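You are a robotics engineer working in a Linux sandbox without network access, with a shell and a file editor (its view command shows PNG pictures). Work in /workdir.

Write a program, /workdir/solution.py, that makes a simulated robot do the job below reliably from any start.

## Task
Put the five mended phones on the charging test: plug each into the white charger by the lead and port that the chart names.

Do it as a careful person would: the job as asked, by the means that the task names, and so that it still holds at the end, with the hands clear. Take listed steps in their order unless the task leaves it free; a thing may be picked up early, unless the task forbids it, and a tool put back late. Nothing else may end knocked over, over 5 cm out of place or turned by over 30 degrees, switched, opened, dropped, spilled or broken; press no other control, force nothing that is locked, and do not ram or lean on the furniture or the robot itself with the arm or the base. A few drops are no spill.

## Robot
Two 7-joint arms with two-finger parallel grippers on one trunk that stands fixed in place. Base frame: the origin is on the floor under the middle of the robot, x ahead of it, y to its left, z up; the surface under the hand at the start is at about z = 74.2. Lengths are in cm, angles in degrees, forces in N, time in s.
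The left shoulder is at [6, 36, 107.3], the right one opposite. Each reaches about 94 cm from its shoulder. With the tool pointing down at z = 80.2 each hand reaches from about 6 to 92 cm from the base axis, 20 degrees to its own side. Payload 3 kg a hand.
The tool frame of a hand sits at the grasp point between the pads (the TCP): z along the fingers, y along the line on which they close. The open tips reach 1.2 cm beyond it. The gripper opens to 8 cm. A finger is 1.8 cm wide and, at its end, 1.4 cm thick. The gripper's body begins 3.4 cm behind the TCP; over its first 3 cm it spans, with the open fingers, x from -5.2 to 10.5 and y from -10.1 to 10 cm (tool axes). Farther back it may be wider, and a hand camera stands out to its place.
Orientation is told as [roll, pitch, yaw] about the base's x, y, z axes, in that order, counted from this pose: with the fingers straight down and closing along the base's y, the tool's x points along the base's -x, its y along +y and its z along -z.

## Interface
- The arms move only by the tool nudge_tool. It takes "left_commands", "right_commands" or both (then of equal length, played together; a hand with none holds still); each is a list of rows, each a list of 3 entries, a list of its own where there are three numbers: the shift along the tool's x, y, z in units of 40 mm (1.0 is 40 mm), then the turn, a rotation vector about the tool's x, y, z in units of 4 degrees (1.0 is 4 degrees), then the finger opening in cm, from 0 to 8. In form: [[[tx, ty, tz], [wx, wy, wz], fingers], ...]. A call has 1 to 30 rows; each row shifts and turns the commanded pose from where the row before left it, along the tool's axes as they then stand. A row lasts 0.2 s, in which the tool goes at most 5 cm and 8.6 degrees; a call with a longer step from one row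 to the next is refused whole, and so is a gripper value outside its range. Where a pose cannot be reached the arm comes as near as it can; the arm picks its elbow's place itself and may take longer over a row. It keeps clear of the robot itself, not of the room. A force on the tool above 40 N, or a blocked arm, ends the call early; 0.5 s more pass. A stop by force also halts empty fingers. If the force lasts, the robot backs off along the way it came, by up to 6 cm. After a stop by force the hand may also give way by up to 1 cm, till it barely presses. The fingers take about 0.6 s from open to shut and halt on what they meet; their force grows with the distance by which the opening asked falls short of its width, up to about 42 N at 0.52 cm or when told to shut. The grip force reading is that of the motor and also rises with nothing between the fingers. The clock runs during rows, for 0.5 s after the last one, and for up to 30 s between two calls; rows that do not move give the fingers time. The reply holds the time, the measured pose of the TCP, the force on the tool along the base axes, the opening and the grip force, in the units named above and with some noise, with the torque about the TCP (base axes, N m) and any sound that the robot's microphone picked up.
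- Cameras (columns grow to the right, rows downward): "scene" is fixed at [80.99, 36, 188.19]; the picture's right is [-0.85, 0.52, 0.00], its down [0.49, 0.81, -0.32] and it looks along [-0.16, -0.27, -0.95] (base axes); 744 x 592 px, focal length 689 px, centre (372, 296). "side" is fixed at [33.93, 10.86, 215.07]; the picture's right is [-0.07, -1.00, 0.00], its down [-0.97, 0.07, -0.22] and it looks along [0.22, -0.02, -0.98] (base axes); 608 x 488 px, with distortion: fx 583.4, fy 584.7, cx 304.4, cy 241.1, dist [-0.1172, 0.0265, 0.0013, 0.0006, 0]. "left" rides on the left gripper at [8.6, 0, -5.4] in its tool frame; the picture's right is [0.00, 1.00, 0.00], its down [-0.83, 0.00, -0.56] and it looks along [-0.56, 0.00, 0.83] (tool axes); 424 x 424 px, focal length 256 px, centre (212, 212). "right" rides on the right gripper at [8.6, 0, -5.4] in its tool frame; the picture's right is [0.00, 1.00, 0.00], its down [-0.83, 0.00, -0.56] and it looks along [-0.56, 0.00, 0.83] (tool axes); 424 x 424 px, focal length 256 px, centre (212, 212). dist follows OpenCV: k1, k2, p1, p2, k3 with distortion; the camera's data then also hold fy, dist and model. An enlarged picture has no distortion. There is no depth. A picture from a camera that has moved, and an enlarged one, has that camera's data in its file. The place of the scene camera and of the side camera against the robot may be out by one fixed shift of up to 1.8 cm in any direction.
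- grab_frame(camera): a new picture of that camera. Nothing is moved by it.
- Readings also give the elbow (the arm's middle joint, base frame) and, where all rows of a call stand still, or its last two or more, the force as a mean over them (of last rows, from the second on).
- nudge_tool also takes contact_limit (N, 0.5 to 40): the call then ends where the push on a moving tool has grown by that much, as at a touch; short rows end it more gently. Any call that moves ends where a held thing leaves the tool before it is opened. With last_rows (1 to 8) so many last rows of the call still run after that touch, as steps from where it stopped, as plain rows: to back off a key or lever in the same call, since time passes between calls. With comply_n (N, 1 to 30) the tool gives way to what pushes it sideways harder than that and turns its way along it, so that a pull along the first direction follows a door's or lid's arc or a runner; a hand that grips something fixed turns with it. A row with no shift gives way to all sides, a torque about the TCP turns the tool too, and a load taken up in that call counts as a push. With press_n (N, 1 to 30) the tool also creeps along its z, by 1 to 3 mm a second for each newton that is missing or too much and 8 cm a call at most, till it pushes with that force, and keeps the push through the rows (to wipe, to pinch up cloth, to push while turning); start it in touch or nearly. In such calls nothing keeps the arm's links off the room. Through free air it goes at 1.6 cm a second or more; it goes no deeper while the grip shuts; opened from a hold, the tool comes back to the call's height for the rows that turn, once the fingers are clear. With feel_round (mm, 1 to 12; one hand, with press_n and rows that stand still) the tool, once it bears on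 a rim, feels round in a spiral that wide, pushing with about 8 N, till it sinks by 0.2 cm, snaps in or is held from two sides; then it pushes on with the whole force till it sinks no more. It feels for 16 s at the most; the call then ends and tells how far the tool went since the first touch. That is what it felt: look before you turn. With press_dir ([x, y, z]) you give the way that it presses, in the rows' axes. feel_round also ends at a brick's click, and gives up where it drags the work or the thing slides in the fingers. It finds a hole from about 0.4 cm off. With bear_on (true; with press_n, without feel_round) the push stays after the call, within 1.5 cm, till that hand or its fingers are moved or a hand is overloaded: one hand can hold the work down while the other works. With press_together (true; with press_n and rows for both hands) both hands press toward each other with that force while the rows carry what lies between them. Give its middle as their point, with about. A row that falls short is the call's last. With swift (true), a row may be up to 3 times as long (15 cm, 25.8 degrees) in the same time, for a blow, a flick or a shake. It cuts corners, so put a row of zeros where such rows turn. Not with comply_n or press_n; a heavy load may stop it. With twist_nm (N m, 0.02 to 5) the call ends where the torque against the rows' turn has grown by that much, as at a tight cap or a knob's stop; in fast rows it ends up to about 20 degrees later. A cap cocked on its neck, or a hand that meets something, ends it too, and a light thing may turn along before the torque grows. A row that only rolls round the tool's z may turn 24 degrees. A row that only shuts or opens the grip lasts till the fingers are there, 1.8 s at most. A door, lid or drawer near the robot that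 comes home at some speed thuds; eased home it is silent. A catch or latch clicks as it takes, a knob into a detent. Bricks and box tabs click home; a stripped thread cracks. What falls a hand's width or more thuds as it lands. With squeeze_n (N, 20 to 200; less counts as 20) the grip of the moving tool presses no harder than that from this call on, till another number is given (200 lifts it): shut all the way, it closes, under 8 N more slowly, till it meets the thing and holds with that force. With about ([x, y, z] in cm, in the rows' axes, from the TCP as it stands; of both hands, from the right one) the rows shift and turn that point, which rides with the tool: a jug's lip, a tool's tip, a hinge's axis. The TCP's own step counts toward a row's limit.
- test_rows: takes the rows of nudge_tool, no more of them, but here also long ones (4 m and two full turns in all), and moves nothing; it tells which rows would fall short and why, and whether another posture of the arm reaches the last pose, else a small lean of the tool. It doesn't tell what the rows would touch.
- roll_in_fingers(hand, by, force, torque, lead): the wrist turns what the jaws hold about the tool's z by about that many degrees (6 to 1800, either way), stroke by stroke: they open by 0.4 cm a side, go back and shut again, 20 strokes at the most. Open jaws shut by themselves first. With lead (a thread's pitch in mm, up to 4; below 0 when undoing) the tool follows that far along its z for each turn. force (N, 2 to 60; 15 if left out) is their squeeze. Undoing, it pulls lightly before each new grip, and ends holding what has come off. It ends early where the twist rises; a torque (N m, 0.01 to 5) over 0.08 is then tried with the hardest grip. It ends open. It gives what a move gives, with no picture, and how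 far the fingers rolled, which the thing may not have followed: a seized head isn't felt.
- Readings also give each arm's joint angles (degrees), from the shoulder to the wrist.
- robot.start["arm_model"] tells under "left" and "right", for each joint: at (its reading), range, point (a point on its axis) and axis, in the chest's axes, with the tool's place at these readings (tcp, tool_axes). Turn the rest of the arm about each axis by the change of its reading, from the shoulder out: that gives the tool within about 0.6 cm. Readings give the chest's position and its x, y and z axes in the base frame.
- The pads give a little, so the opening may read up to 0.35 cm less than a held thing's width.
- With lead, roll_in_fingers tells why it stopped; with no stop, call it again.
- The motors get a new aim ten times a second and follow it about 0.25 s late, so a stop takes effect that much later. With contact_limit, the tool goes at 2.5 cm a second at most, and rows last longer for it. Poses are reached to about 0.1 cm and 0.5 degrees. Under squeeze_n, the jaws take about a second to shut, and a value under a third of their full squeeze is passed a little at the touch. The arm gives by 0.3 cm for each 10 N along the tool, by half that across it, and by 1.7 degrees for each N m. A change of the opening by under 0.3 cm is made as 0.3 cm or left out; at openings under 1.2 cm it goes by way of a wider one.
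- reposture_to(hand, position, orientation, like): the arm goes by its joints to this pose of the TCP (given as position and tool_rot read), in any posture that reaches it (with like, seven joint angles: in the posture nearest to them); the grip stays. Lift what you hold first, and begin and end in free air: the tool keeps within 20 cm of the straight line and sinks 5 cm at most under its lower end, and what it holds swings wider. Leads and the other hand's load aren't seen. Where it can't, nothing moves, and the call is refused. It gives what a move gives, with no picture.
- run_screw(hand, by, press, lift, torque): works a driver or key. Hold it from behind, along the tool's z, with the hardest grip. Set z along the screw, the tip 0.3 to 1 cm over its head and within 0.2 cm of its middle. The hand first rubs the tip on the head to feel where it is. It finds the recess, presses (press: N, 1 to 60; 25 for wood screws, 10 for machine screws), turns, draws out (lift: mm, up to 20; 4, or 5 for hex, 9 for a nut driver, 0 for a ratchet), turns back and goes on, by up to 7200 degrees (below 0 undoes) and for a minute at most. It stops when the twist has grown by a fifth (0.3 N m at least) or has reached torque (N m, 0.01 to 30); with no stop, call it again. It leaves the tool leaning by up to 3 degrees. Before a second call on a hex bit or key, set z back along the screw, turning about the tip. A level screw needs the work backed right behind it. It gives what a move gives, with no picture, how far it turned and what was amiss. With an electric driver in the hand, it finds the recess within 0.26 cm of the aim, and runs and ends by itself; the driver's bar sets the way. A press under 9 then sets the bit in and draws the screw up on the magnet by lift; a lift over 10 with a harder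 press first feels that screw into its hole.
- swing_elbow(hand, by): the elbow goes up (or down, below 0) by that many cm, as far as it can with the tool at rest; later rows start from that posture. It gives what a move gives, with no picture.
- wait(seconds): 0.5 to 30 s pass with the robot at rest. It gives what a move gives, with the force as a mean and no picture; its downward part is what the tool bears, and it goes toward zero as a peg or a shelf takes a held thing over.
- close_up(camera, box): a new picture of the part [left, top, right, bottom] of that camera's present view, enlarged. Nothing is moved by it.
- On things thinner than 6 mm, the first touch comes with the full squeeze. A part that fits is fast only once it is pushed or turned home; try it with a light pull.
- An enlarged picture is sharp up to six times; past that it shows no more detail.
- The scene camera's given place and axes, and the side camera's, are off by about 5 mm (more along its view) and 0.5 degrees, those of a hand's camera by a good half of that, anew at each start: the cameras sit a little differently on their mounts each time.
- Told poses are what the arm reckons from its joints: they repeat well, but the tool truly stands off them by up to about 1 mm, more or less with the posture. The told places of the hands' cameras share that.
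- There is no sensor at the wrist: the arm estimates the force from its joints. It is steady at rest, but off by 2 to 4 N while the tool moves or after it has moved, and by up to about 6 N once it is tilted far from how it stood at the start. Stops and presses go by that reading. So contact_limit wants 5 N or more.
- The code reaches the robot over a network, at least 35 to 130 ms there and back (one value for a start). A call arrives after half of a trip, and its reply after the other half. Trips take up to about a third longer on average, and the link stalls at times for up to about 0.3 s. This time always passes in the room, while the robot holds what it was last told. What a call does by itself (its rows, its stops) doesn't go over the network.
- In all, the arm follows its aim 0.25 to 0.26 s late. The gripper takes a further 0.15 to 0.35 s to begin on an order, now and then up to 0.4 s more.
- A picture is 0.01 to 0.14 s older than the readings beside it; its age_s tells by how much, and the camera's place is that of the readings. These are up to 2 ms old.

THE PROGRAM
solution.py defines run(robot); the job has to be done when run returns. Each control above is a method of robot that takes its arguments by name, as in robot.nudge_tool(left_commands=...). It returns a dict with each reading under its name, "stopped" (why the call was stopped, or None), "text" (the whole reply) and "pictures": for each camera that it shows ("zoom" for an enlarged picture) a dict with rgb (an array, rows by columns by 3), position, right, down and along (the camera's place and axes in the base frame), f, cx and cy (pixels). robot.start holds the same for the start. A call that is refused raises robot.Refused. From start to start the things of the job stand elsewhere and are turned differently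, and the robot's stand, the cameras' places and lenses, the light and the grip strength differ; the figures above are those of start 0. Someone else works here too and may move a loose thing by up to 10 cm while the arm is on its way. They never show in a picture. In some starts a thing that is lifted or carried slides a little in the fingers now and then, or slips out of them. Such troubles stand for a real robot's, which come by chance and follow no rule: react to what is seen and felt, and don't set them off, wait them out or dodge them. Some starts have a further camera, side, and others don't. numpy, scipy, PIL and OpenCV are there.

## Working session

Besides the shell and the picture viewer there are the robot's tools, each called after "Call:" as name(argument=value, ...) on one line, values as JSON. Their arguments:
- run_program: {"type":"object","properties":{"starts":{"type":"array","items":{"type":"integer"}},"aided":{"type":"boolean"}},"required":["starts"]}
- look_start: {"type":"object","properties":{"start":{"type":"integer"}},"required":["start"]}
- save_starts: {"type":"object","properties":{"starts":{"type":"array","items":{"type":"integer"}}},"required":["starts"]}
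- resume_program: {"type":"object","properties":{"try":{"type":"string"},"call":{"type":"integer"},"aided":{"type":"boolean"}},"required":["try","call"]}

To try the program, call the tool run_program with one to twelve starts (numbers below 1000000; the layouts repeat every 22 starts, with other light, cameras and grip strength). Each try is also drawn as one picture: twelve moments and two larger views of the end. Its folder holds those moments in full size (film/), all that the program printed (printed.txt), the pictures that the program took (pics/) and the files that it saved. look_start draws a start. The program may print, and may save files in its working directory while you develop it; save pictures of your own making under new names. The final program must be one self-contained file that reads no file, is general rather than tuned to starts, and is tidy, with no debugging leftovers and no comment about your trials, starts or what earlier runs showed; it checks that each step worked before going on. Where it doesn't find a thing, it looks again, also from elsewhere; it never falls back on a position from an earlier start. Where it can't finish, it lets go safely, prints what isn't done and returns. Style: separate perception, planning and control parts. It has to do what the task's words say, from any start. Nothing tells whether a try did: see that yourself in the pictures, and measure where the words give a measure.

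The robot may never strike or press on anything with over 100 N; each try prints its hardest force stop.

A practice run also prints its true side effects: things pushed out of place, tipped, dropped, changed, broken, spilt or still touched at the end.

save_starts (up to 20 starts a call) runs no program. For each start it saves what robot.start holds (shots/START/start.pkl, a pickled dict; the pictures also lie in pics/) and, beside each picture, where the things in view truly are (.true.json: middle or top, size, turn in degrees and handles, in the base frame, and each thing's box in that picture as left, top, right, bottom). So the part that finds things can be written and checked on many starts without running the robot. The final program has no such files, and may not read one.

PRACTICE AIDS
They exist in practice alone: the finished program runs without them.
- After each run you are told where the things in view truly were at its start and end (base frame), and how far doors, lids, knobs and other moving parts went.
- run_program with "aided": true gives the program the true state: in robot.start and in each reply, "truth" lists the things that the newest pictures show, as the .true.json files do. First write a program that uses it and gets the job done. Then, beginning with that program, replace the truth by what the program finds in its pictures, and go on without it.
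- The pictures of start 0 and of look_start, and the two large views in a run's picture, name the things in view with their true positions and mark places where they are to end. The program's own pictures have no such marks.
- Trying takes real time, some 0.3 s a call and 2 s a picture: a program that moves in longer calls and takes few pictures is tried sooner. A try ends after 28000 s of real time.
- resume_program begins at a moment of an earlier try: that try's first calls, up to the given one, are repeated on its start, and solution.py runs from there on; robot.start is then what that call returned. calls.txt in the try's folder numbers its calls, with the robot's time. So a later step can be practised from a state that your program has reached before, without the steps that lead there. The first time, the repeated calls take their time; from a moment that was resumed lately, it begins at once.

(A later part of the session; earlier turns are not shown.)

```bash
cd /workdir && cat src/f_plan.py
```

```text
# ========================================================================== planning

GRASP_PITCH = -15.0
CORD_OPENING = 1.4
FINGER_THICKNESS = 1.45
STAGE = 5.0
HANGING_Z = MAT_Z + CORD_LENGTH + 4.5


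@dataclass(frozen=True)
class Pose:
    """A pose of the TCP; a negative pitch tilts the fingers the way that the yaw points."""
    position: np.ndarray
    pitch: float
    yaw: float
    roll: float = 0.0

    @property
    def axes(self):
        return tool_axes(self.pitch, self.yaw, self.roll)

    @property
    def along(self):
        pitch = np.radians(self.pitch)
        return lift(-np.sin(pitch) * heading_vector(self.yaw), -np.cos(pitch))

    def moved(self, ahead=0.0, left=0.0, up=0.0):
        """Shifted level along and across its own yaw, and upward."""
        shift = ahead * heading_vector(self.yaw) + left * heading_vector(self.yaw + 90)
        return replace(self, position=self.position + lift(shift, up))

    def toward(self, heading, distance):
        return replace(self, position=self.position + lift(distance * heading_vector(heading), 0))

    def at(self, z):
        return replace(self, position=lift(self.position, z))


REST = {"left": Pose(np.array([32.0, 37.0, 138.0]), 0.0, 0.0),
        "right": Pose(np.array([32.0, -45.0, 138.0]), 0.0, 0.0)}


def touch_height(pitch):
    """How far above a surface the TCP is when the finger tips touch it."""
    return 1.2 * np.cos(np.radians(pitch)) + 0.9 * abs(np.sin(np.radians(pitch)))


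def hold_of(kind):
    """Where the middle of a plug's body lies from the TCP, ahead and up, when held to plug in."""
    return 1.62 - kind.length / 2, kind.height / 2 - touch_height(GRASP_PITCH) - 0.06


def plug_grasp(kind, middle, heading):
    """The pose that holds a level plug, whose body has that middle, for plugging in."""
    ahead, up = hold_of(kind)
    return Pose(np.asarray(middle), GRASP_PITCH, heading).moved(-ahead, up=-up)


def seated_grasp(kind, port, heading):
    return plug_grasp(kind, port, heading).moved(-kind.length / 2)


@dataclass(frozen=True)
class Grip:
    """How the hand stands to what it takes: its pitch, its turn, and how far back the TCP is."""
    pitch: float
    turn: float
    back: float

    def pose(self, xy, heading):
        return Pose(lift(xy, MAT_Z + touch_height(self.pitch)), self.pitch, heading + self.turn).moved(-self.back)


CARRYING_GRIPS = [Grip(pitch, turn, -1.2 * np.sin(np.radians(pitch)))
                  for turn in (0.0, 180.0) for pitch in (GRASP_PITCH, 0.0)]


def plugging_grip(kind):
    return Grip(GRASP_PITCH, 0.0, hold_of(kind)[0])


class Reach:
    """What each arm can get to, with its wrist's turn between the stops and its elbow off the wall."""

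    UPPER_ARM, FOREARM, WRIST_OFFSET, HAND, ELBOW_RADIUS = 32.65, 39.25, 8.8, 20.7, 11.5

    def __init__(self, start):
        models = start["arm_model"]
        self.shoulders = {hand: np.add(start["chest position"], models[hand]["point"][0]) for hand in HANDS}
        self.senses = {hand: np.sign(np.array(models[hand]["axis"])[[0, -1], 2]) for hand in HANDS}
        self.stops = {hand: self.senses[hand][1] * np.array(models[hand]["range"][-1]) for hand in HANDS}
        self.wall = self.shoulders["left"][1] + 18

    def wrist(self, hand, pose):
        return pose.position - self.HAND * pose.along - self.shoulders[hand]

    def elbow_room(self, hand, pose):
        """How far the elbow, which leans back when the hand is high and near, keeps from the left wall."""
        ahead, left, up = np.moveaxis(self.wrist(hand, pose), -1, 0)
        level = np.hypot(ahead, left)
        stretch = np.hypot(level - self.WRIST_OFFSET, up)
        cosine = (stretch ** 2 + self.UPPER_ARM ** 2 - self.FOREARM ** 2) / (2 * self.UPPER_ARM * stretch)
        lean = self.UPPER_ARM * np.cos(np.arcsin(up / stretch) + np.arccos(np.clip(cosine, -1, 1)))
        return self.wall - self.ELBOW_RADIUS - self.shoulders[hand][1] - lean * np.clip(2 * left / level, -1, 1)

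    def twist(self, hand, pose):
        """How far the wrist is turned from the middle of its range, and the yaw of that middle."""
        wrist = self.wrist(hand, pose)
        middle = np.degrees(np.arctan2(wrist[..., 1], wrist[..., 0])) + self.stops[hand].mean()
        return wrap(pose.yaw - middle), middle

    def yaw(self, hand, pose):
        """The pose's yaw, counted so that the wrist passes no stop between any two of them."""
        return sum(self.twist(hand, pose))

    def margin(self, hand, pose):
        """Room to spare in cm, with 4 degrees at the wrist counted as one; below 0 out of reach."""
        wrist, along = self.wrist(hand, pose), pose.along
        depth = np.sum(wrist * along, axis=-1)
        across = np.linalg.norm(wrist - depth[..., None] * along, axis=-1)
        turn = np.ptp(self.stops[hand]) / 2 - np.abs(self.twist(hand, pose)[0])
        resting = REST[HANDS[1 - HANDS.index(hand)]].position
        apart = np.linalg.norm(self.shoulders[hand] + wrist - resting, axis=-1)
        slack = self.UPPER_ARM + self.FOREARM - np.hypot(depth, across - self.WRIST_OFFSET)
        return np.minimum.reduce([slack, turn / 4, apart - 30, self.elbow_room(hand, pose)])

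    def upright(self, hand, pose):
        """Joint angles near to those that reach a pose with the elbow on top."""
        bearing = heading_of(self.wrist(hand, pose))
        first, last = self.senses[hand] * (bearing, self.yaw(hand, pose) - bearing)
        return [float(first), 10.0, 0.0, 100.0, 0.0, 70.0, float(last)]

    def best_hand(self, pose, liked=None):
        return max(HANDS, key=lambda hand: min(self.margin(hand, pose), 6) + (hand == liked))


def box_points(xs, ys, zs):
    return grid(*(np.linspace(a, b, int(abs(b - a) / 1.5) + 2) for a, b in (xs, ys, zs)))


HAND_POINTS = np.vstack([
    box_points((-0.9, 0.9), (-2.7, 2.7), (1.2, 0)),
    box_points((-1.3, 1.3), (-3.9, 3.9), (-1.5, -3.4)),
    box_points((-1.9, 1.9), (-10.2, 10.2), (-3.4, -4.5)),
    box_points((-3.2, 3.2), (-10.2, 10.2), (-5.5, -7)),
    box_points((-5.2, -2.5), (-1.7, 1.7), (-3.8, -6.5)),
    box_points((6.8, 11.8), (-2.2, 2.2), (-3.8, -6.5)),
    grid(np.array([-9, 9]), np.array([-9, 9]), np.array([-21])),
])


def obstacles(station, leads):
    """The boxes that the hand must not meet, with the feet, the chart, the wall and the next bench."""
    boxes = fixed_boxes(station, leads)
    boxes += [(far, near, right - 2, left + 2, MAT_Z + 0.8) for far, near, right, left, _ in boxes[:2]]
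    boxes += [(-99, RACK[0] + 3, -99, 99, 150), (-99, 99, LEFT_WALL - 3, 99, 150),
              (-99, 23, -99, -38, MAT_Z + 3.5)]
    for out, aside in station.local([phone.front for phone in station.phones]):
        boxes.append((0, out, aside - 3.2, aside + 3.2, PHONE_TOP))
    return boxes


def loop_boxes(station, leads):
    """The boxes in which the cords of these leads hang once both of their ends are plugged in."""
    boxes = []
    for lead in leads:
        right, left = sorted(station.local(lead.port(kind, station))[1] for kind in KINDS)
        spread = max(1, 4 - (left - right) / 2)
        boxes += [(0, near, right - spread, left + spread, MAT_Z + height)
                  for near, height in ((9, 6.3), (13, 4.8), (21, 2.8))]
    return boxes


def hand_fits(station, boxes, pose):
    points = pose.position + HAND_POINTS @ pose.axes.T
    out, aside = station.local(points).T[:, :, None]
    far, near, right, left, top = np.reshape(boxes, (-1, 5)).T
    beside = np.maximum.reduce([far - out, out - near, right - aside, aside - left]) > 0.6
    return np.all(beside | (points[:, 2:] > top + 0.35))


def finger_room(scene, lead, xy, heading, width, opening):
    """How far the cords and plugs round a grasp keep from the patch that the fingers sweep."""
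    axes = np.column_stack([heading_vector(heading), heading_vector(heading + 90)])
    own, others = (np.abs((points - xy) @ axes) for points in (scene.clutter[lead], scene.others(lead)))
    points = np.vstack([own[own[:, 1] > width / 2 + 0.65], others])
    return np.max(points - (1.0, opening / 2 + FINGER_THICKNESS), axis=1).min(initial=9)


def crowding(room):
    return 28 * ramp(room, 0.1, -0.4) + 2 * ramp(room, 1.0, 0.1)


@dataclass
class Step:
    """Take a lead at xy and plug it in, or lay it down at goal.

    by_cord is how far behind the plug it is taken; way has the poses that lay the rest of it.
    """
    cost: float
    lead: Lead
    kind: PlugKind
    hand: str
    grip: Grip
    xy: np.ndarray
    heading: float
    by_cord: float = 0.0
    goal: Pose = None
    way: tuple = ()

    @property
    def grasp(self):
        return self.grip.pose(self.xy, self.heading)


def cheapest(steps):
    return min(filter(None, steps), key=lambda step: step.cost, default=None)


class Planner:
    """Chooses the next step, and steers round what has gone wrong before.

    Leads that lie on top, or before the charger, come first. A finished lead hangs in a loop
    that a hand could catch in, so all small plugs are laid clear of the loops before the first.
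    """

    EASY = 8.0
    HOPELESS = 99.0

    def __init__(self, reach):
        self.reach = reach
        self.tried, self.failed = [], []

    def choose(self, scene, station, leads, kind, busy_hand):
        """The best step for the loose plugs of one kind, or None."""
        self.scene, self.station, self.leads, self.busy_hand = scene, station, leads, busy_hand
        self.boxes = obstacles(station, leads)
        self.loops = loop_boxes(station, [lead for lead in leads if SMALL in lead.plugged])
        loose = [lead for lead in leads if kind not in lead.plugged]
        direct = {lead: self.plug_ins(lead, kind) for lead in loose}
        awkward = [lead for lead in loose if not self.is_ready(cheapest(direct[lead]))]
        steps = [step for lead in awkward for step in self.shifts(lead, kind)]
        for lead in loose:
            too_soon = kind is SMALL and any(other is not lead for other in awkward)
            steps += [replace(step, cost=step.cost + 35 * too_soon) for step in direct[lead]]
        ranks = {lead: self.rank(lead, kind) for lead in loose}
        return cheapest(replace(step, cost=step.cost + ranks[step.lead]) for step in map(self.with_lane, steps))

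    def note(self, step, badly_placed):
        self.tried.append((step.lead, step.kind, step.goal is None))
        if badly_placed:
            self.failed.append(step.xy)

    def is_ready(self, step):
        if step is None or step.cost > self.EASY:
            return False
        return step.kind is LARGE or self.beyond_loops(step.xy) > 0

    def beyond_loops(self, xy):
        out, aside = np.moveaxis(self.station.local(xy), -1, 0)
        return np.hypot(out - 5, 0.85 * aside) - 17.5

    def rank(self, lead, kind):
        """What it costs to deal with this lead before the others."""
        away = distances(self.station.place(15.0, 0.0), self.scene.cords[lead, kind][:, :2])
        return 5 * self.scene.burden(lead, kind) + (18 * ramp(away, 3, 16) if kind is LARGE else 0)

    def priced(self, step):
        tries = self.tried.count((step.lead, step.kind, step.goal is None))
        failures = sum(np.linalg.norm(xy - step.xy) < 1.5 for xy in self.failed)
        in_loop = not hand_fits(self.station, self.loops, step.grasp)
        extra = 3 * tries + 12 * failures + in_loop * (10 if step.goal else 3) + 0.4 * (step.hand != self.busy_hand)
        return replace(step, cost=step.cost + extra)

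    def plugging_hands(self, lead, kind):
        seated = seated_grasp(kind, lead.port(kind, self.station), self.station.heading)
        margins = {hand: self.reach.margin(hand, seated) for hand in HANDS}
        return [hand for hand in HANDS if margins[hand] >= min(2.5, max(margins.values()))]

    def allowed(self, hand, pose):
        return (min(self.reach.margin(hand, pose), self.reach.margin(hand, pose.moved(up=8))) > 1
                and hand_fits(self.station, self.boxes, pose))

    def plug_grasps(self, lead, kind, hands, grips):
        plug = self.scene.plugs.get((lead, kind))
        if plug is None:
            return []
        room = finger_room(self.scene, lead, plug.xy, plug.heading, kind.width, kind.width + 0.8)
        cost = crowding(room) + 10 * ramp(plug.score, 0.7, 0.5)
        steps = [Step(cost, lead, kind, hand, grip, plug.xy, plug.heading) for hand, grip in product(hands, grips)]
        return [step for step in steps if self.allowed(step.hand, step.grasp)]

    def cord_grasps(self, lead, kind):
        cord, steps = self.scene.cords[lead, kind], []
        for index in range(2, len(cord) - 2, 2):
            piece, xy, length = cord[index - 2:index + 3], cord[index, :2], cord[index, 4]
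            if 1.9 < length < 22 and piece[:, 3].min() > 0.25:
                heading = heading_of(heading_vector(piece[:, 2]).sum(axis=0))
                room = finger_room(self.scene, lead, xy, heading, CORD_THICKNESS, CORD_OPENING)
                steps += [Step(2 + 0.7 * length + crowding(room), lead, kind, hand, grip, xy, heading, length)
                          for hand, grip in product(HANDS, CARRYING_GRIPS)]
        return [step for step in steps if self.allowed(step.hand, step.grasp)]

    def plug_ins(self, lead, kind):
        steps = self.plug_grasps(lead, kind, self.plugging_hands(lead, kind), [plugging_grip(kind)])
        return [self.priced(step) for step in steps]

    def shifts(self, lead, kind):
        spots, cost = self.spots(lead, kind)
        steps = self.plug_grasps(lead, kind, HANDS, CARRYING_GRIPS) + self.cord_grasps(lead, kind)
        return [self.priced(step) for step in (self.with_goal(step, spots, cost) for step in steps) if step]

    def spot_cost(self, lead, kind, xy, heading):
        """How poor each place and heading would be for taking that plug up again."""
        body = placed(grid(span(2, 1), np.zeros(1)), xy, heading)
        twin = self.scene.plugs.get((lead, SMALL)) if kind is LARGE else None
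        around = [self.scene.others(lead), *(twin.ahead(distance) for distance in span(3, 1) if twin)]
        room = distances(body, np.vstack(around)).min(axis=1)
        reach = np.max([self.reach.margin(hand, plugging_grip(kind).pose(xy, heading))
                        for hand in self.plugging_hands(lead, kind)], axis=0)
        out, aside = self.station.local(xy).T
        cost = 14 * ramp(room, 3.4, 0.8) + 4 * ramp(room, 7, 3.4) + 6 * ramp(reach, 8, 2)
        if kind is SMALL:
            phone = self.station.local(lead.port(SMALL, self.station))[1]
            cost += 12 * ramp(self.beyond_loops(xy), 5, 1) + 0.15 * np.abs(aside - 1.4 * phone)
        return cost + self.HOPELESS * ((out > 38) | (out < 11) | (np.abs(aside) > 31))

    def covering(self, lead, *corners):
        """How much it would hinder if this lead's cord lay along each line through the corners."""
        line = np.concatenate([np.linspace(a, b, 12, axis=1) for a, b in zip(corners, corners[1:])], axis=1)
        plugs = [plug.xy for (owner, _), plug in self.scene.plugs.items() if owner is not lead]
        waiting = [self.scene.clutter[other] for other in self.leads if other is not lead and not other.plugged]
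        passing, crossing = (distances(line, np.vstack([np.empty((0, 2)), *points])).min(axis=1)
                             for points in (plugs, waiting))
        return 9 * ramp(passing, 5, 2) + 3 * ramp(crossing, 2.5, 1)

    def spots(self, lead, kind):
        """Rows of (x, y, heading) where a plug could be laid, and how poor each is."""
        station, scene = self.station, self.scene
        out, aside, turn = grid(np.arange(14.0, 38, 1.5), span(30, 1.5), span(80, 40)).T
        xy, heading = station.place(out, aside), station.heading + turn
        cost = self.spot_cost(lead, kind, xy, heading)
        if (lead, kind) in scene.plugs:
            cost += 6 * ramp(np.linalg.norm(xy - scene.plugs[lead, kind].xy, axis=1), 4, 2)
        if kind is LARGE:
            cost += 0.3 * np.abs(out - 15) + 0.05 * np.abs(aside) + np.abs(turn) / 30
        else:
            start = np.broadcast_to(lead.anchor(LARGE, station)[:2], xy.shape)
            cost += self.covering(lead, start, xy - 5 * heading_vector(heading))
            cost += 1.5 * (turn * lead.side(station) < 0)
        return np.column_stack([xy, heading]), cost

    def with_goal(self, step, spots, cost):
        """The step that lays what is grasped down so that the plug comes to the best spot."""
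        kind, heading = step.kind, spots[:, 2]
        behind = step.by_cord + STRAIN_RELIEF + kind.length / 2 if step.by_cord else 0
        xy = spots[:, :2] - behind * heading_vector(heading)
        goals = step.grip.pose(xy, heading)
        turn = np.abs(self.reach.yaw(step.hand, goals) - self.reach.yaw(step.hand, step.grasp))
        cost = cost + 0.006 * turn + 6 * (turn > 200) + step.grip.turn / 360
        cost += self.HOPELESS * ((self.reach.margin(step.hand, goals) < 3) | (self.station.local(xy)[:, 0] > 40))
        if other_end(kind) in step.lead.plugged:
            bend = xy - (3 if step.by_cord else 5) * heading_vector(heading)
            stretch = np.linalg.norm(bend - step.lead.anchor(other_end(kind), self.station)[:2], axis=1)
            cost += self.HOPELESS * (stretch + step.by_cord > CORD_LENGTH - 5.5)
        for index in np.argsort(cost)[:8]:
            goal = step.grip.pose(xy[index], heading[index])
            if cost[index] < self.HOPELESS and hand_fits(self.station, self.boxes + self.loops, goal):
                return replace(step, cost=step.cost + self.EASY + cost[index], goal=goal)
        return None

    def with_lane(self, step):
        """The step with a way down that lays the hanging lead out, its small plug in the open."""
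        lead, station, turn = step.lead, self.station, step.grip.turn
        if lead.plugged:
            return step
        dragged = replace(step, cost=step.cost + 15)
        if step.by_cord > 4.5 or self.reach.margin(step.hand, step.grasp.at(HANGING_Z + 5.5)) < 1.5:
            return dragged
        end = step.goal or seated_grasp(LARGE, lead.socket, station.heading).moved(-STAGE)
        tail = end.toward(end.yaw - turn, -2.6 + STAGE * (step.goal is None)).position[:2]
        swing, bend = grid(span(70, 7), np.arange(20.0, 111, 10)).T
        inward = end.yaw - turn + swing
        landing = inward - lead.side(station) * bend
        apex = tail - CORD_LENGTH / 2 * heading_vector(inward)
        spot = apex - (CORD_LENGTH / 2 + 2) * heading_vector(landing)
        cost = self.spot_cost(lead, SMALL, spot, landing + 180) * (0.3 if step.goal else 1)
        cost += self.covering(lead, np.broadcast_to(tail, apex.shape), apex, spot)
        cost += np.abs(swing) / 25 + np.abs(bend - 80) / 30 + self.HOPELESS * (station.local(spot)[:, 0] > 42)
        top = Pose(lift(spot + 3.5 * heading_vector(landing), HANGING_Z + 1.5), end.pitch, landing + turn)
        middle = Pose(lift(apex, (HANGING_Z + end.position[2]) / 2), end.pitch, (landing + inward) / 2 + turn)
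        for pose in (top.moved(up=4), top, middle):
            unwound = np.abs(self.reach.yaw(step.hand, pose) - self.reach.yaw(step.hand, end)) > 180
            cost += self.HOPELESS * (unwound | (self.reach.margin(step.hand, pose) < 1.5))
        best = np.argmin(cost)
        if cost[best] >= self.HOPELESS:
            return dragged
        way = tuple(Pose(pose.position[best], pose.pitch, pose.yaw[best]) for pose in (top, middle))
        return replace(step, cost=step.cost + 0.5 * min(cost[best], 28), way=way)
```

```bash
cd /workdir && cat src/g_control.py
```

```text
# =========================================================================== control

TRAVEL_Z = PHONE_TOP + 5.0
CLEAR_Z = PHONE_TOP + 14.0


class Arms:
    """Moves the hands; one works while the other rests."""

    def __init__(self, robot):
        self.robot, self.state = robot, robot.start
        self.reach = Reach(robot.start)
        self.fingers = {hand: 8.0 for hand in HANDS}
        self.hand = HANDS[0]
        self.heard = set()

    def reading(self, name):
        return self.state[f"{self.hand}_{name}"]

    def pose(self):
        pitch, roll, yaw = Rotation.from_euler("xyz", self.reading("tool_rot"), True).as_euler("yxz", True)
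        return Pose(np.array(self.reading("position"), float), pitch, yaw, roll)

    def still(self, count):
        return [[[0, 0, 0], [0, 0, 0], self.fingers[self.hand]]] * count

    def rows(self, targets, stride):
        """Rows that lead from the present pose through the targets, a stride at a time."""
        last = self.pose()
        position, axes = last.position, last.axes
        rows = []
        for target in targets:
            start, end = (np.array([*pose.position, pose.pitch, self.reach.yaw(self.hand, pose), pose.roll])
                          for pose in (last, target))
            count = max(np.linalg.norm((end - start)[:3]) / stride, np.linalg.norm((end - start)[3:]) / 7.5, 1)
            for point in np.linspace(start, end, int(np.ceil(count)) + 1)[1:]:
                new_axes = tool_axes(*point[3:])
                shift = (point[:3] - position) @ axes
                turn = Rotation.from_matrix(axes.T @ new_axes).as_rotvec(degrees=True)
                rows.append([(shift / 4).tolist(), (turn / 4).tolist(), self.fingers[self.hand]])
                position, axes = point[:3], new_axes
            last = target
        return rows

    def play(self, rows, **options):
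        """Play rows on the working hand; gives why they were stopped, or None."""
        for first in range(0, len(rows), 30):
            self.state = self.robot.nudge_tool(**{f"{self.hand}_commands": rows[first:first + 30]}, **options)
            self.heard.update(*(re.findall(r"\w+", line) for line in re.findall("heard:.*", self.state["text"])))
            if self.state["stopped"]:
                return self.state["stopped"]
        return None

    def go(self, *targets, stride=4.0, **options):
        stopped = self.play(self.rows(targets, stride) + self.still(1), **options)
        if stopped:
            raise Trouble(f"a move was stopped: {stopped}")
        pose, target = self.pose(), targets[-1]
        if np.linalg.norm(pose.position - target.position) > 0.7 or abs(wrap(pose.yaw - target.yaw)) > 4:
            raise Trouble("the hand fell short of a pose")

    def settle(self, target):
        for _ in range(2):
            if np.linalg.norm(self.pose().position - target.position) > 0.05:
                self.go(target)

    def travel(self, target):
        """Go to a pose in free air, above everything on the table."""
        here = self.pose()
        rise = [here.at(TRAVEL_Z)] if here.position[2] < TRAVEL_Z - 0.5 else []
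        drop = [target.at(TRAVEL_Z)] if target.position[2] < TRAVEL_Z - 0.5 else []
        self.go(*rise, *drop, target)

    def swing_to(self, target):
        """Go to a high pose by the joints, so that the elbow comes back on top, clear of the walls."""
        if self.pose().position[2] < CLEAR_Z - 0.5:
            self.go(self.pose().at(CLEAR_Z))
        try:
            self.state = self.robot.reposture_to(hand=self.hand, position=target.position.tolist(),
                                                 orientation=[0.0, float(target.pitch), float(wrap(target.yaw))],
                                                 like=self.reach.upright(self.hand, target))
        except self.robot.Refused:
            self.go(target)

    def rest(self):
        if np.linalg.norm(self.pose().position - REST[self.hand].position) > 1:
            self.swing_to(REST[self.hand])

    def use(self, hand):
        if hand != self.hand:
            self.rest()
            self.hand = hand

    def grip(self, opening):
        """Open or shut the fingers at rest; gives the opening that they come to."""
        self.fingers[self.hand] = opening
        self.play(self.still(4))
        return self.reading("opening")

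    def touch_down(self, pose):
        """Sink onto the table under a pose; gives how far above the mat the tips touched."""
        level = MAT_Z + touch_height(pose.pitch)
        for _ in range(3):
            before = self.pose().position[2]
            if not self.play(self.rows([pose.at(level - MAT_THICKNESS - 0.5)], 0.11), contact_limit=7):
                break
            if not level + 0.12 < self.pose().position[2] < before - 0.08:
                break
        return self.pose().position[2] - level

    def push(self, target, force):
        """Go slowly toward a pose till that force is met, and ease off; gives how far short it stays."""
        stride = max(np.linalg.norm(target.position - self.pose().position) / 28, 0.06)
        if not self.play(self.rows([target], stride) + self.still(1), contact_limit=force):
            strain = (self.pose().position - target.position) @ self.pose().axes
            self.play([[(strain / 4).tolist(), [0, 0, 0], self.fingers[self.hand]], *self.still(1)])
        return (target.position - self.pose().position)[:2] @ heading_vector(target.yaw)


class Eyes:
    """Takes pictures with the working hand's camera, corrected for its mount and its colour cast."""

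    def __init__(self, arms):
        self.arms, self.robot = arms, arms.robot
        self.lenses = {hand: View.of(arms.robot.start["pictures"][hand]) for hand in HANDS}
        self.places = {hand: CAMERA_PLACE for hand in HANDS}
        self.whites = {hand: np.ones(3) for hand in HANDS}

    def take(self, box=None):
        hand = self.arms.hand
        if box is None:
            view = View.of(self.robot.grab_frame(camera=hand)["pictures"][hand])
        else:
            view = View.of(self.robot.close_up(camera=hand, box=[int(edge) for edge in box])["pictures"]["zoom"])
        shift = (self.places[hand] - CAMERA_PLACE) @ CAMERA_AXES.T @ view.axes
        return replace(view, rgb=(view.rgb / self.whites[hand]).astype(np.float32), position=view.position + shift)

    def calibrate(self, opening):
        hand, size = self.arms.hand, len(self.lenses[self.arms.hand].rgb)
        self.whites[hand] = self.whites[hand] * white_of(self.take().rgb)
        self.places[hand] = find_camera_place(self.take(np.array([1, 2, 3, 4]) * size / 4), opening)

    def detailed(self, parts):
        """The whole view, put together from parts by parts enlarged pictures."""
        whole = self.take()
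        side = -(-len(whole.rgb) // parts)
        starts = np.round(np.linspace(0, len(whole.rgb) - side, parts))
        return View.joined(whole, [self.take([x, y, x + side, y + side]) for y, x in grid(starts, starts)])

    def close(self, point, radius):
        """An enlarged picture of what lies within a radius of a point."""
        pose, lens = self.arms.pose(), self.lenses[self.arms.hand]
        local = (point - pose.position) @ pose.axes
        middle = in_tool_frame(lens, self.places[self.arms.hand]).pixels(local)
        half = int(np.clip(radius * lens.focal / np.linalg.norm(local - CAMERA_PLACE), 36, 200))
        x, y = np.clip(middle, half, len(lens.rgb) - half).astype(int)
        return self.take([x - half, y - half, x + half, y + half])

    def held(self, kind):
        """An enlarged picture of the plug between the fingers, in the tool's frame."""
        ahead, up = hold_of(kind)
        view = self.close(self.arms.pose().moved(ahead, up=up).position, 1.9)
        return in_tool_frame(view, self.places[self.arms.hand])


def first_that_works(attempt, options):
    """The result of the first option that gives no trouble."""
    trouble = Trouble("there is no way to try")
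    for option in options:
        try:
            return attempt(option)
        except Trouble as error:
            trouble = error
    raise trouble


class Job:
    """The whole job, step by step."""

    ROUNDS = 60
    SNAG = 8.0
    LOOSE = 0.3
    AIMS = ((0, 0), (0, 0.14), (0, -0.14), (0.14, 0), (-0.14, 0))

    def __init__(self, robot):
        self.arms = Arms(robot)
        self.eyes = Eyes(self.arms)
        self.reach = self.arms.reach
        self.planner = Planner(self.reach)
        self.station, self.leads = None, []
        self.taken_from = None

    # Looking round

    def look_from(self, pose, parts, fingers):
        self.arms.use(self.reach.best_hand(pose, self.arms.hand))
        self.arms.swing_to(pose)
        self.arms.grip(fingers)
        return self.eyes.detailed(parts)

    def over_station(self, out, aside, height, pitch):
        return Pose(lift(self.station.place(out, aside), MAT_Z + height), pitch, self.station.heading)

    def calibrate(self, hand):
        def attempt(option):
            opening, pitch = option
            self.arms.travel(Pose(REST[hand].position * (1.1, 0.8, 0), pitch, 0.0).at(MAT_Z + 28))
            self.eyes.calibrate(self.arms.grip(opening))

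        self.arms.use(hand)
        first_that_works(attempt, [(3.6, 10.0), (2.4, 25.0), (3.0, -10.0)])

    def find_phones(self):
        places = [(52, 6, 112), (45, 0, 112), (58, 12, 110), (50, -10, 114), (50, 22, 114), (38, 6, 116)]
        poses = [Pose(np.array(place, float), -5.0, 0.0) for place in places]
        return first_that_works(lambda pose: find_station(self.look_from(pose, 2, 8.0)), poses)

    def read_orders(self):
        def attempt(places):
            near, far = (self.over_station(*place) for place in places)
            glyphs, sockets = find_charger_numbers(self.look_from(near, 2, 8.0), self.station)
            return match_chart(read_chart(self.look_from(far, 2, 8.0)), self.station, glyphs, sockets)

        charger = [(12, 0, 22, 0), (15, 4, 26, 0), (10, -4, 20, -5)]
        chart = [(15, 0, 30, -35), (13, 6, 30, -38), (13, -6, 30, -38), (20, 0, 34, -32)]
        return first_that_works(attempt, zip(charger * 4, chart * 3))

    def next_step(self, kind):
        """Look the table over, from elsewhere too while a plug is missing, and choose a step."""
        options = []
        for out, aside in ((19.5, 0), (21, 17), (21, -17), (33, 0)):
            view = self.look_from(self.over_station(out, aside, 37, 22), 3, 0.0)
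            scene = Scene(view, self.station, self.leads)
            step = self.planner.choose(scene, self.station, self.leads, kind, self.arms.hand)
            missing = sum(kind not in lead.plugged and (lead, kind) not in scene.plugs for lead in self.leads)
            if step and not missing:
                return step
            options.append(step and replace(step, cost=step.cost + 30 * missing))
        return cheapest(options)

    # Taking and laying down

    def aim(self, step):
        """Look closely at what is to be grasped, and give the pose that grasps it."""
        hovers = [replace(step.grasp.moved(2, up=10), pitch=0.0), step.grasp.moved(up=10)]
        self.arms.travel(next((pose for pose in hovers if self.reach.margin(step.hand, pose) > 1), hovers[-1]))
        tinted = Tinted(self.eyes.close(lift(step.xy, MAT_Z + 0.4), 4.5), step.lead.colour)
        if step.by_cord:
            xy, heading, score = fit_cord(tinted, step.xy, step.heading)
        else:
            plug = fit_plug(tinted, step.kind, step.xy, MAT_Z, 0.8, step.heading, 12)
            xy, heading, score = plug.xy, plug.heading, plug.score
        if score < 0.4:
            raise Trouble("the lead is not where it was seen")
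        return step.grip.pose(xy, heading)

    def take(self, step):
        arms = self.arms
        arms.use(step.hand)
        arms.fingers[step.hand] = CORD_OPENING if step.by_cord else step.kind.width + 0.8
        grasp = self.aim(step)
        arms.go(grasp.at(TRAVEL_Z - 1), grasp.moved(up=3))
        arms.go(grasp.moved(up=0.9), stride=0.7, contact_limit=10)
        if arms.touch_down(grasp) > 0.22:
            raise Trouble("something lies under the fingers")
        arms.go(arms.pose().moved(up=0.02 if step.by_cord else 0.08))
        arms.grip(0.0)
        self.check_hold(step)
        self.taken_from = arms.pose()

    def check_hold(self, step):
        """A plug that is only to be laid elsewhere may be held by its flat sides too."""
        least, most = (step.kind.height if step.goal else step.kind.width) - 0.3, step.kind.width + 0.1
        if step.by_cord:
            least, most = 0.05, CORD_THICKNESS - 0.02
        if not least < self.arms.reading("opening") < most:
            raise Trouble(f"the fingers do not hold the lead properly: {self.arms.reading('opening')} cm")

    def carry(self, step, *poses):
        """Take what is held through the poses, minding for snags."""
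        self.arms.go(*poses, stride=0.9, contact_limit=self.SNAG)
        self.check_hold(step)

    def pick_up(self, step, height):
        """Lift what is held off the table; a lead that is to be laid out, till it hangs free."""
        here = self.arms.pose()
        from_under_rack = np.clip(8 - self.station.local(here.position)[0], 0, 4)
        raised = here.toward(self.station.heading, -from_under_rack).moved(up=height)
        if not step.way:
            return self.carry(step, raised)
        top, middle = step.way
        self.carry(step, raised, raised.at(top.position[2] + 4))
        self.carry(step, top.moved(up=4))
        return self.carry(step, top, middle)

    def lay_down(self, pose):
        self.arms.play(self.arms.rows([pose.moved(up=0.6)], 0.5) + self.arms.still(1), contact_limit=self.SNAG)
        self.arms.play(self.arms.rows([pose.moved(up=0.12)], 0.12) + self.arms.still(1), contact_limit=self.SNAG)
        self.release(0.8)

    def release(self, room):
        self.taken_from = None
        self.arms.grip(max(self.arms.reading("opening") + room, CORD_OPENING))
        up, right = 3 * heading_vector(self.arms.pose().roll)
        self.arms.go(self.arms.pose().moved(0, -right, up), stride=1.0)
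        self.arms.fingers[self.arms.hand] += 1.0

    def shift(self, step):
        """Lay a plug elsewhere; one that hangs from its cord lands first and is drawn straight."""
        height = 6.5 + min(step.by_cord, 3)
        self.pick_up(step, height)
        beyond = step.goal.toward(step.goal.yaw - step.grip.turn, min(step.by_cord, 8))
        self.carry(step, beyond.moved(up=2 + 1.5 * step.by_cord if step.way else height))
        self.lay_down(step.goal)

    # Plugging in

    def find_port(self, step):
        """See the port from beside it and from the stage before it, and the plug on the way there."""
        kind, heading = step.kind, self.station.heading
        near = step.lead.port(kind, self.station)
        inward = -1 if self.station.local(near)[1] > 0 else 1

        def stage(port):
            return seated_grasp(kind, port, heading).moved(-STAGE)

        def attempt(side):
            self.carry(step, stage(near).moved(*side))
            beside, port = self.eyes.close(near, 3.0), near
            self.carry(step, stage(near).moved(-2, up=3))
            from_above = self.eyes.held(kind)
            for _ in range(2):
                self.carry(step, stage(port))
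                before, (port, score) = port, fit_port([self.eyes.close(port, 2.2), beside], kind, near, heading)
                if abs(self.station.local(port)[1] - self.station.local(before)[1]) < 0.2:
                    break
            if score < 0.6:
                raise Trouble("the port does not show")
            return port, [from_above, self.eyes.held(kind)]

        return first_that_works(attempt, [(2, 6.5 * inward, 4), (2, 3.5 * inward, 7), (0, -6 * inward, 4)])

    def measure(self, step):
        """See the port and the held plug; gives the port and the pose that seats the plug."""
        port, views = self.find_port(step)
        level, (ahead, up) = tool_axes(GRASP_PITCH, 0.0), hold_of(step.kind)
        held, (pitch, roll), score = fit_held_plug(views, step.kind, np.array([ahead, 0, up]) @ level, level)
        if score < 0.3 or not -16 < pitch < 20 or abs(roll) > 22:
            raise Trouble("the plug sits badly in the fingers")
        inside = Pose(port, GRASP_PITCH + pitch, self.station.heading, roll).moved(-step.kind.length / 2)
        return port, replace(inside, position=inside.position - inside.axes @ held)

    def seat(self, kind, seated):
        """Push the plug straight at the port, then at places just round it; gives whether it snapped in."""
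        arms, overrun = self.arms, 1.2
        arms.heard.discard("snap")
        for left, up in self.AIMS:
            aim = seated.moved(0, left, up)
            before = aim.moved(-kind.metal - 0.5)
            arms.go(before, stride=0.5)
            arms.settle(before)
            short = arms.push(aim.moved(overrun), kind.push) - overrun
            if "snap" not in arms.heard and short < kind.metal - 0.15:
                arms.push(aim.moved(overrun), kind.push + 5)
            if "snap" in arms.heard:
                return True
            arms.go(arms.pose().moved(min(short - kind.metal, 0) - 0.5), stride=0.3)
        return False

    def drive_home(self, kind):
        """Push a plug that is in its port on, till it goes no farther."""
        for _ in range(3):
            if self.arms.push(self.arms.pose().moved(1.5), kind.push) > 1.4:
                return

    def plug_in(self, step):
        arms, kind = self.arms, step.kind
        self.pick_up(step, 9.0)
        if kind is SMALL:
            aside = np.mean([self.station.local(place)[1] for place in (step.lead.port(kind, self.station), step.xy)])
            self.carry(step, self.over_station(15, 0.7 * aside, 16, GRASP_PITCH))
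        for _ in range(3):
            port, seated = self.measure(step)
            near = seated.moved(-kind.metal - 1.1)
            arms.go(arms.pose().moved(up=1.0), near.moved(up=1.0), near, stride=1.0)
            if self.seat(kind, seated):
                step.lead.plugged[kind] = port
                self.drive_home(kind)
                self.release(0.72)
                return
            self.check_hold(step)
            arms.go(near.moved(-0.5), near.moved(-2.5, up=2), stride=0.5)
        raise Trouble("the plug does not go in")

    def push_home(self, lead, plug):
        """Grasp a plug that stands out of its port and push it the rest of the way."""
        arms, kind = self.arms, plug.kind
        grasp = plug_grasp(kind, lift(plug.xy, lead.plugged[kind][2]), self.station.heading)
        arms.use(self.reach.best_hand(grasp, arms.hand))
        arms.fingers[arms.hand] = kind.width + 0.65
        arms.travel(grasp.moved(up=3))
        arms.go(grasp, stride=0.4, contact_limit=8)
        if abs(arms.grip(0.0) - kind.width) < 0.3:
            self.drive_home(kind)
        self.release(0.72)

    def inspect(self, lead, kind):
        """The plug at a port and how far it stands out, seen from the side; or None."""
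        port, heading = lead.plugged[kind], self.station.heading
        middle = port - lift(heading_vector(heading), 0) * kind.length / 2
        hand = self.reach.best_hand(seated_grasp(kind, port, heading), self.arms.hand)
        side = -1 if hand == "left" else 1
        self.arms.use(hand)
        self.arms.fingers[hand] = 4.0
        for turn, pitch, ahead in ((90, -5, 2), (60, -15, 2), (30, -15, 1), (0, -15, 0), (0, -15, -3)):
            pose = Pose(middle, pitch, heading + side * turn).moved(ahead, up=11)
            if self.reach.margin(hand, pose) > 1:
                self.arms.travel(pose)
                seen = find_gap(self.eyes.close(middle, 5.0), self.station, lead, kind)
                if seen:
                    return seen
        return None

    def check_plugs(self, kind):
        """Look at each plug of a kind in its port; gives whether all were found fully home."""
        sound = True
        leads = [lead for lead in self.leads if kind in lead.plugged]
        for lead in sorted(leads, key=lambda lead: -self.station.local(lead.plugged[kind])[1]):
            seen = self.inspect(lead, kind)
            if seen is None:
                del lead.plugged[kind]
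            elif seen[1] > self.LOOSE:
                self.push_home(lead, seen[0])
            sound &= seen is not None and seen[1] <= self.LOOSE
        return sound

    # The order of the work

    def carry_out(self, step):
        try:
            self.take(step)
            if step.goal:
                self.shift(step)
            else:
                self.plug_in(step)
        except Trouble:
            slipped = self.taken_from is not None and self.arms.reading("opening") < 0.05
            self.planner.note(step, badly_placed=not slipped)
            raise
        self.planner.note(step, badly_placed=False)

    def let_go(self):
        """Put whatever is still held back where it was taken from, and lift the hand."""
        arms, place = self.arms, self.taken_from
        if place and arms.reading("opening") > 0.05:
            here = arms.pose()
            away = np.linalg.norm((here.position - place.position)[:2]) > 5
            over = [here.at(max(here.position[2], TRAVEL_Z)), place.at(TRAVEL_Z)] if away else []
            arms.play(arms.rows([*over, place.moved(up=0.3)], 0.5) + arms.still(1), contact_limit=self.SNAG)
        if place or arms.pose().position[2] < TRAVEL_Z - 1:
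            self.taken_from = None
            arms.grip(max(arms.reading("opening") + 0.7, CORD_OPENING))
            arms.play(arms.rows([arms.pose().at(TRAVEL_Z)], 1.0))

    def loose_ends(self):
        return [(lead, kind) for kind in KINDS for lead in self.leads if kind not in lead.plugged]

    def work(self):
        """Gives whether all ten plugs were seen to be home at the end."""
        for hand in HANDS:
            self.calibrate(hand)
        self.station = self.find_phones()
        self.reach.wall = self.station.place(0.0, LEFT_WALL)[1]
        self.leads = self.read_orders()
        charger_checked, idle = False, 0
        for _ in range(self.ROUNDS):
            loose = self.loose_ends()
            try:
                if "pop" in self.arms.heard:
                    self.arms.heard.remove("pop")
                    for kind in KINDS:
                        self.check_plugs(kind)
                    continue
                if not loose:
                    if self.check_plugs(SMALL) and self.check_plugs(LARGE):
                        return True
                    continue
                step = self.next_step(loose[0][1])
                idle = 0 if step else idle + 1
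                if step and step.kind is SMALL and not step.goal and not charger_checked:
                    charger_checked = True
                    if not self.check_plugs(LARGE):
                        continue
                if step:
                    self.carry_out(step)
                elif idle == 2:
                    break
            except Trouble as trouble:
                print(f"Trying again: {trouble}")
                self.let_go()
        return False


def run(robot):
    job = Job(robot)
    try:
        done = job.work()
    except (Trouble, robot.Refused) as trouble:
        print(f"Stopped: {trouble}")
        done = False
        job.let_go()
    try:
        job.arms.rest()
    except Trouble as trouble:
        print(f"The hand did not get to its rest: {trouble}")
    if done:
        print("All five phones are plugged in as the chart says.")
    for lead, kind in job.loose_ends():
        print(f"Not done: the {kind.name} plug of the lead for phone {lead.phone + 1} from the left.")
    if not done and not job.loose_ends():
        print("Not done: the plugs were not all seen to be home.")
```

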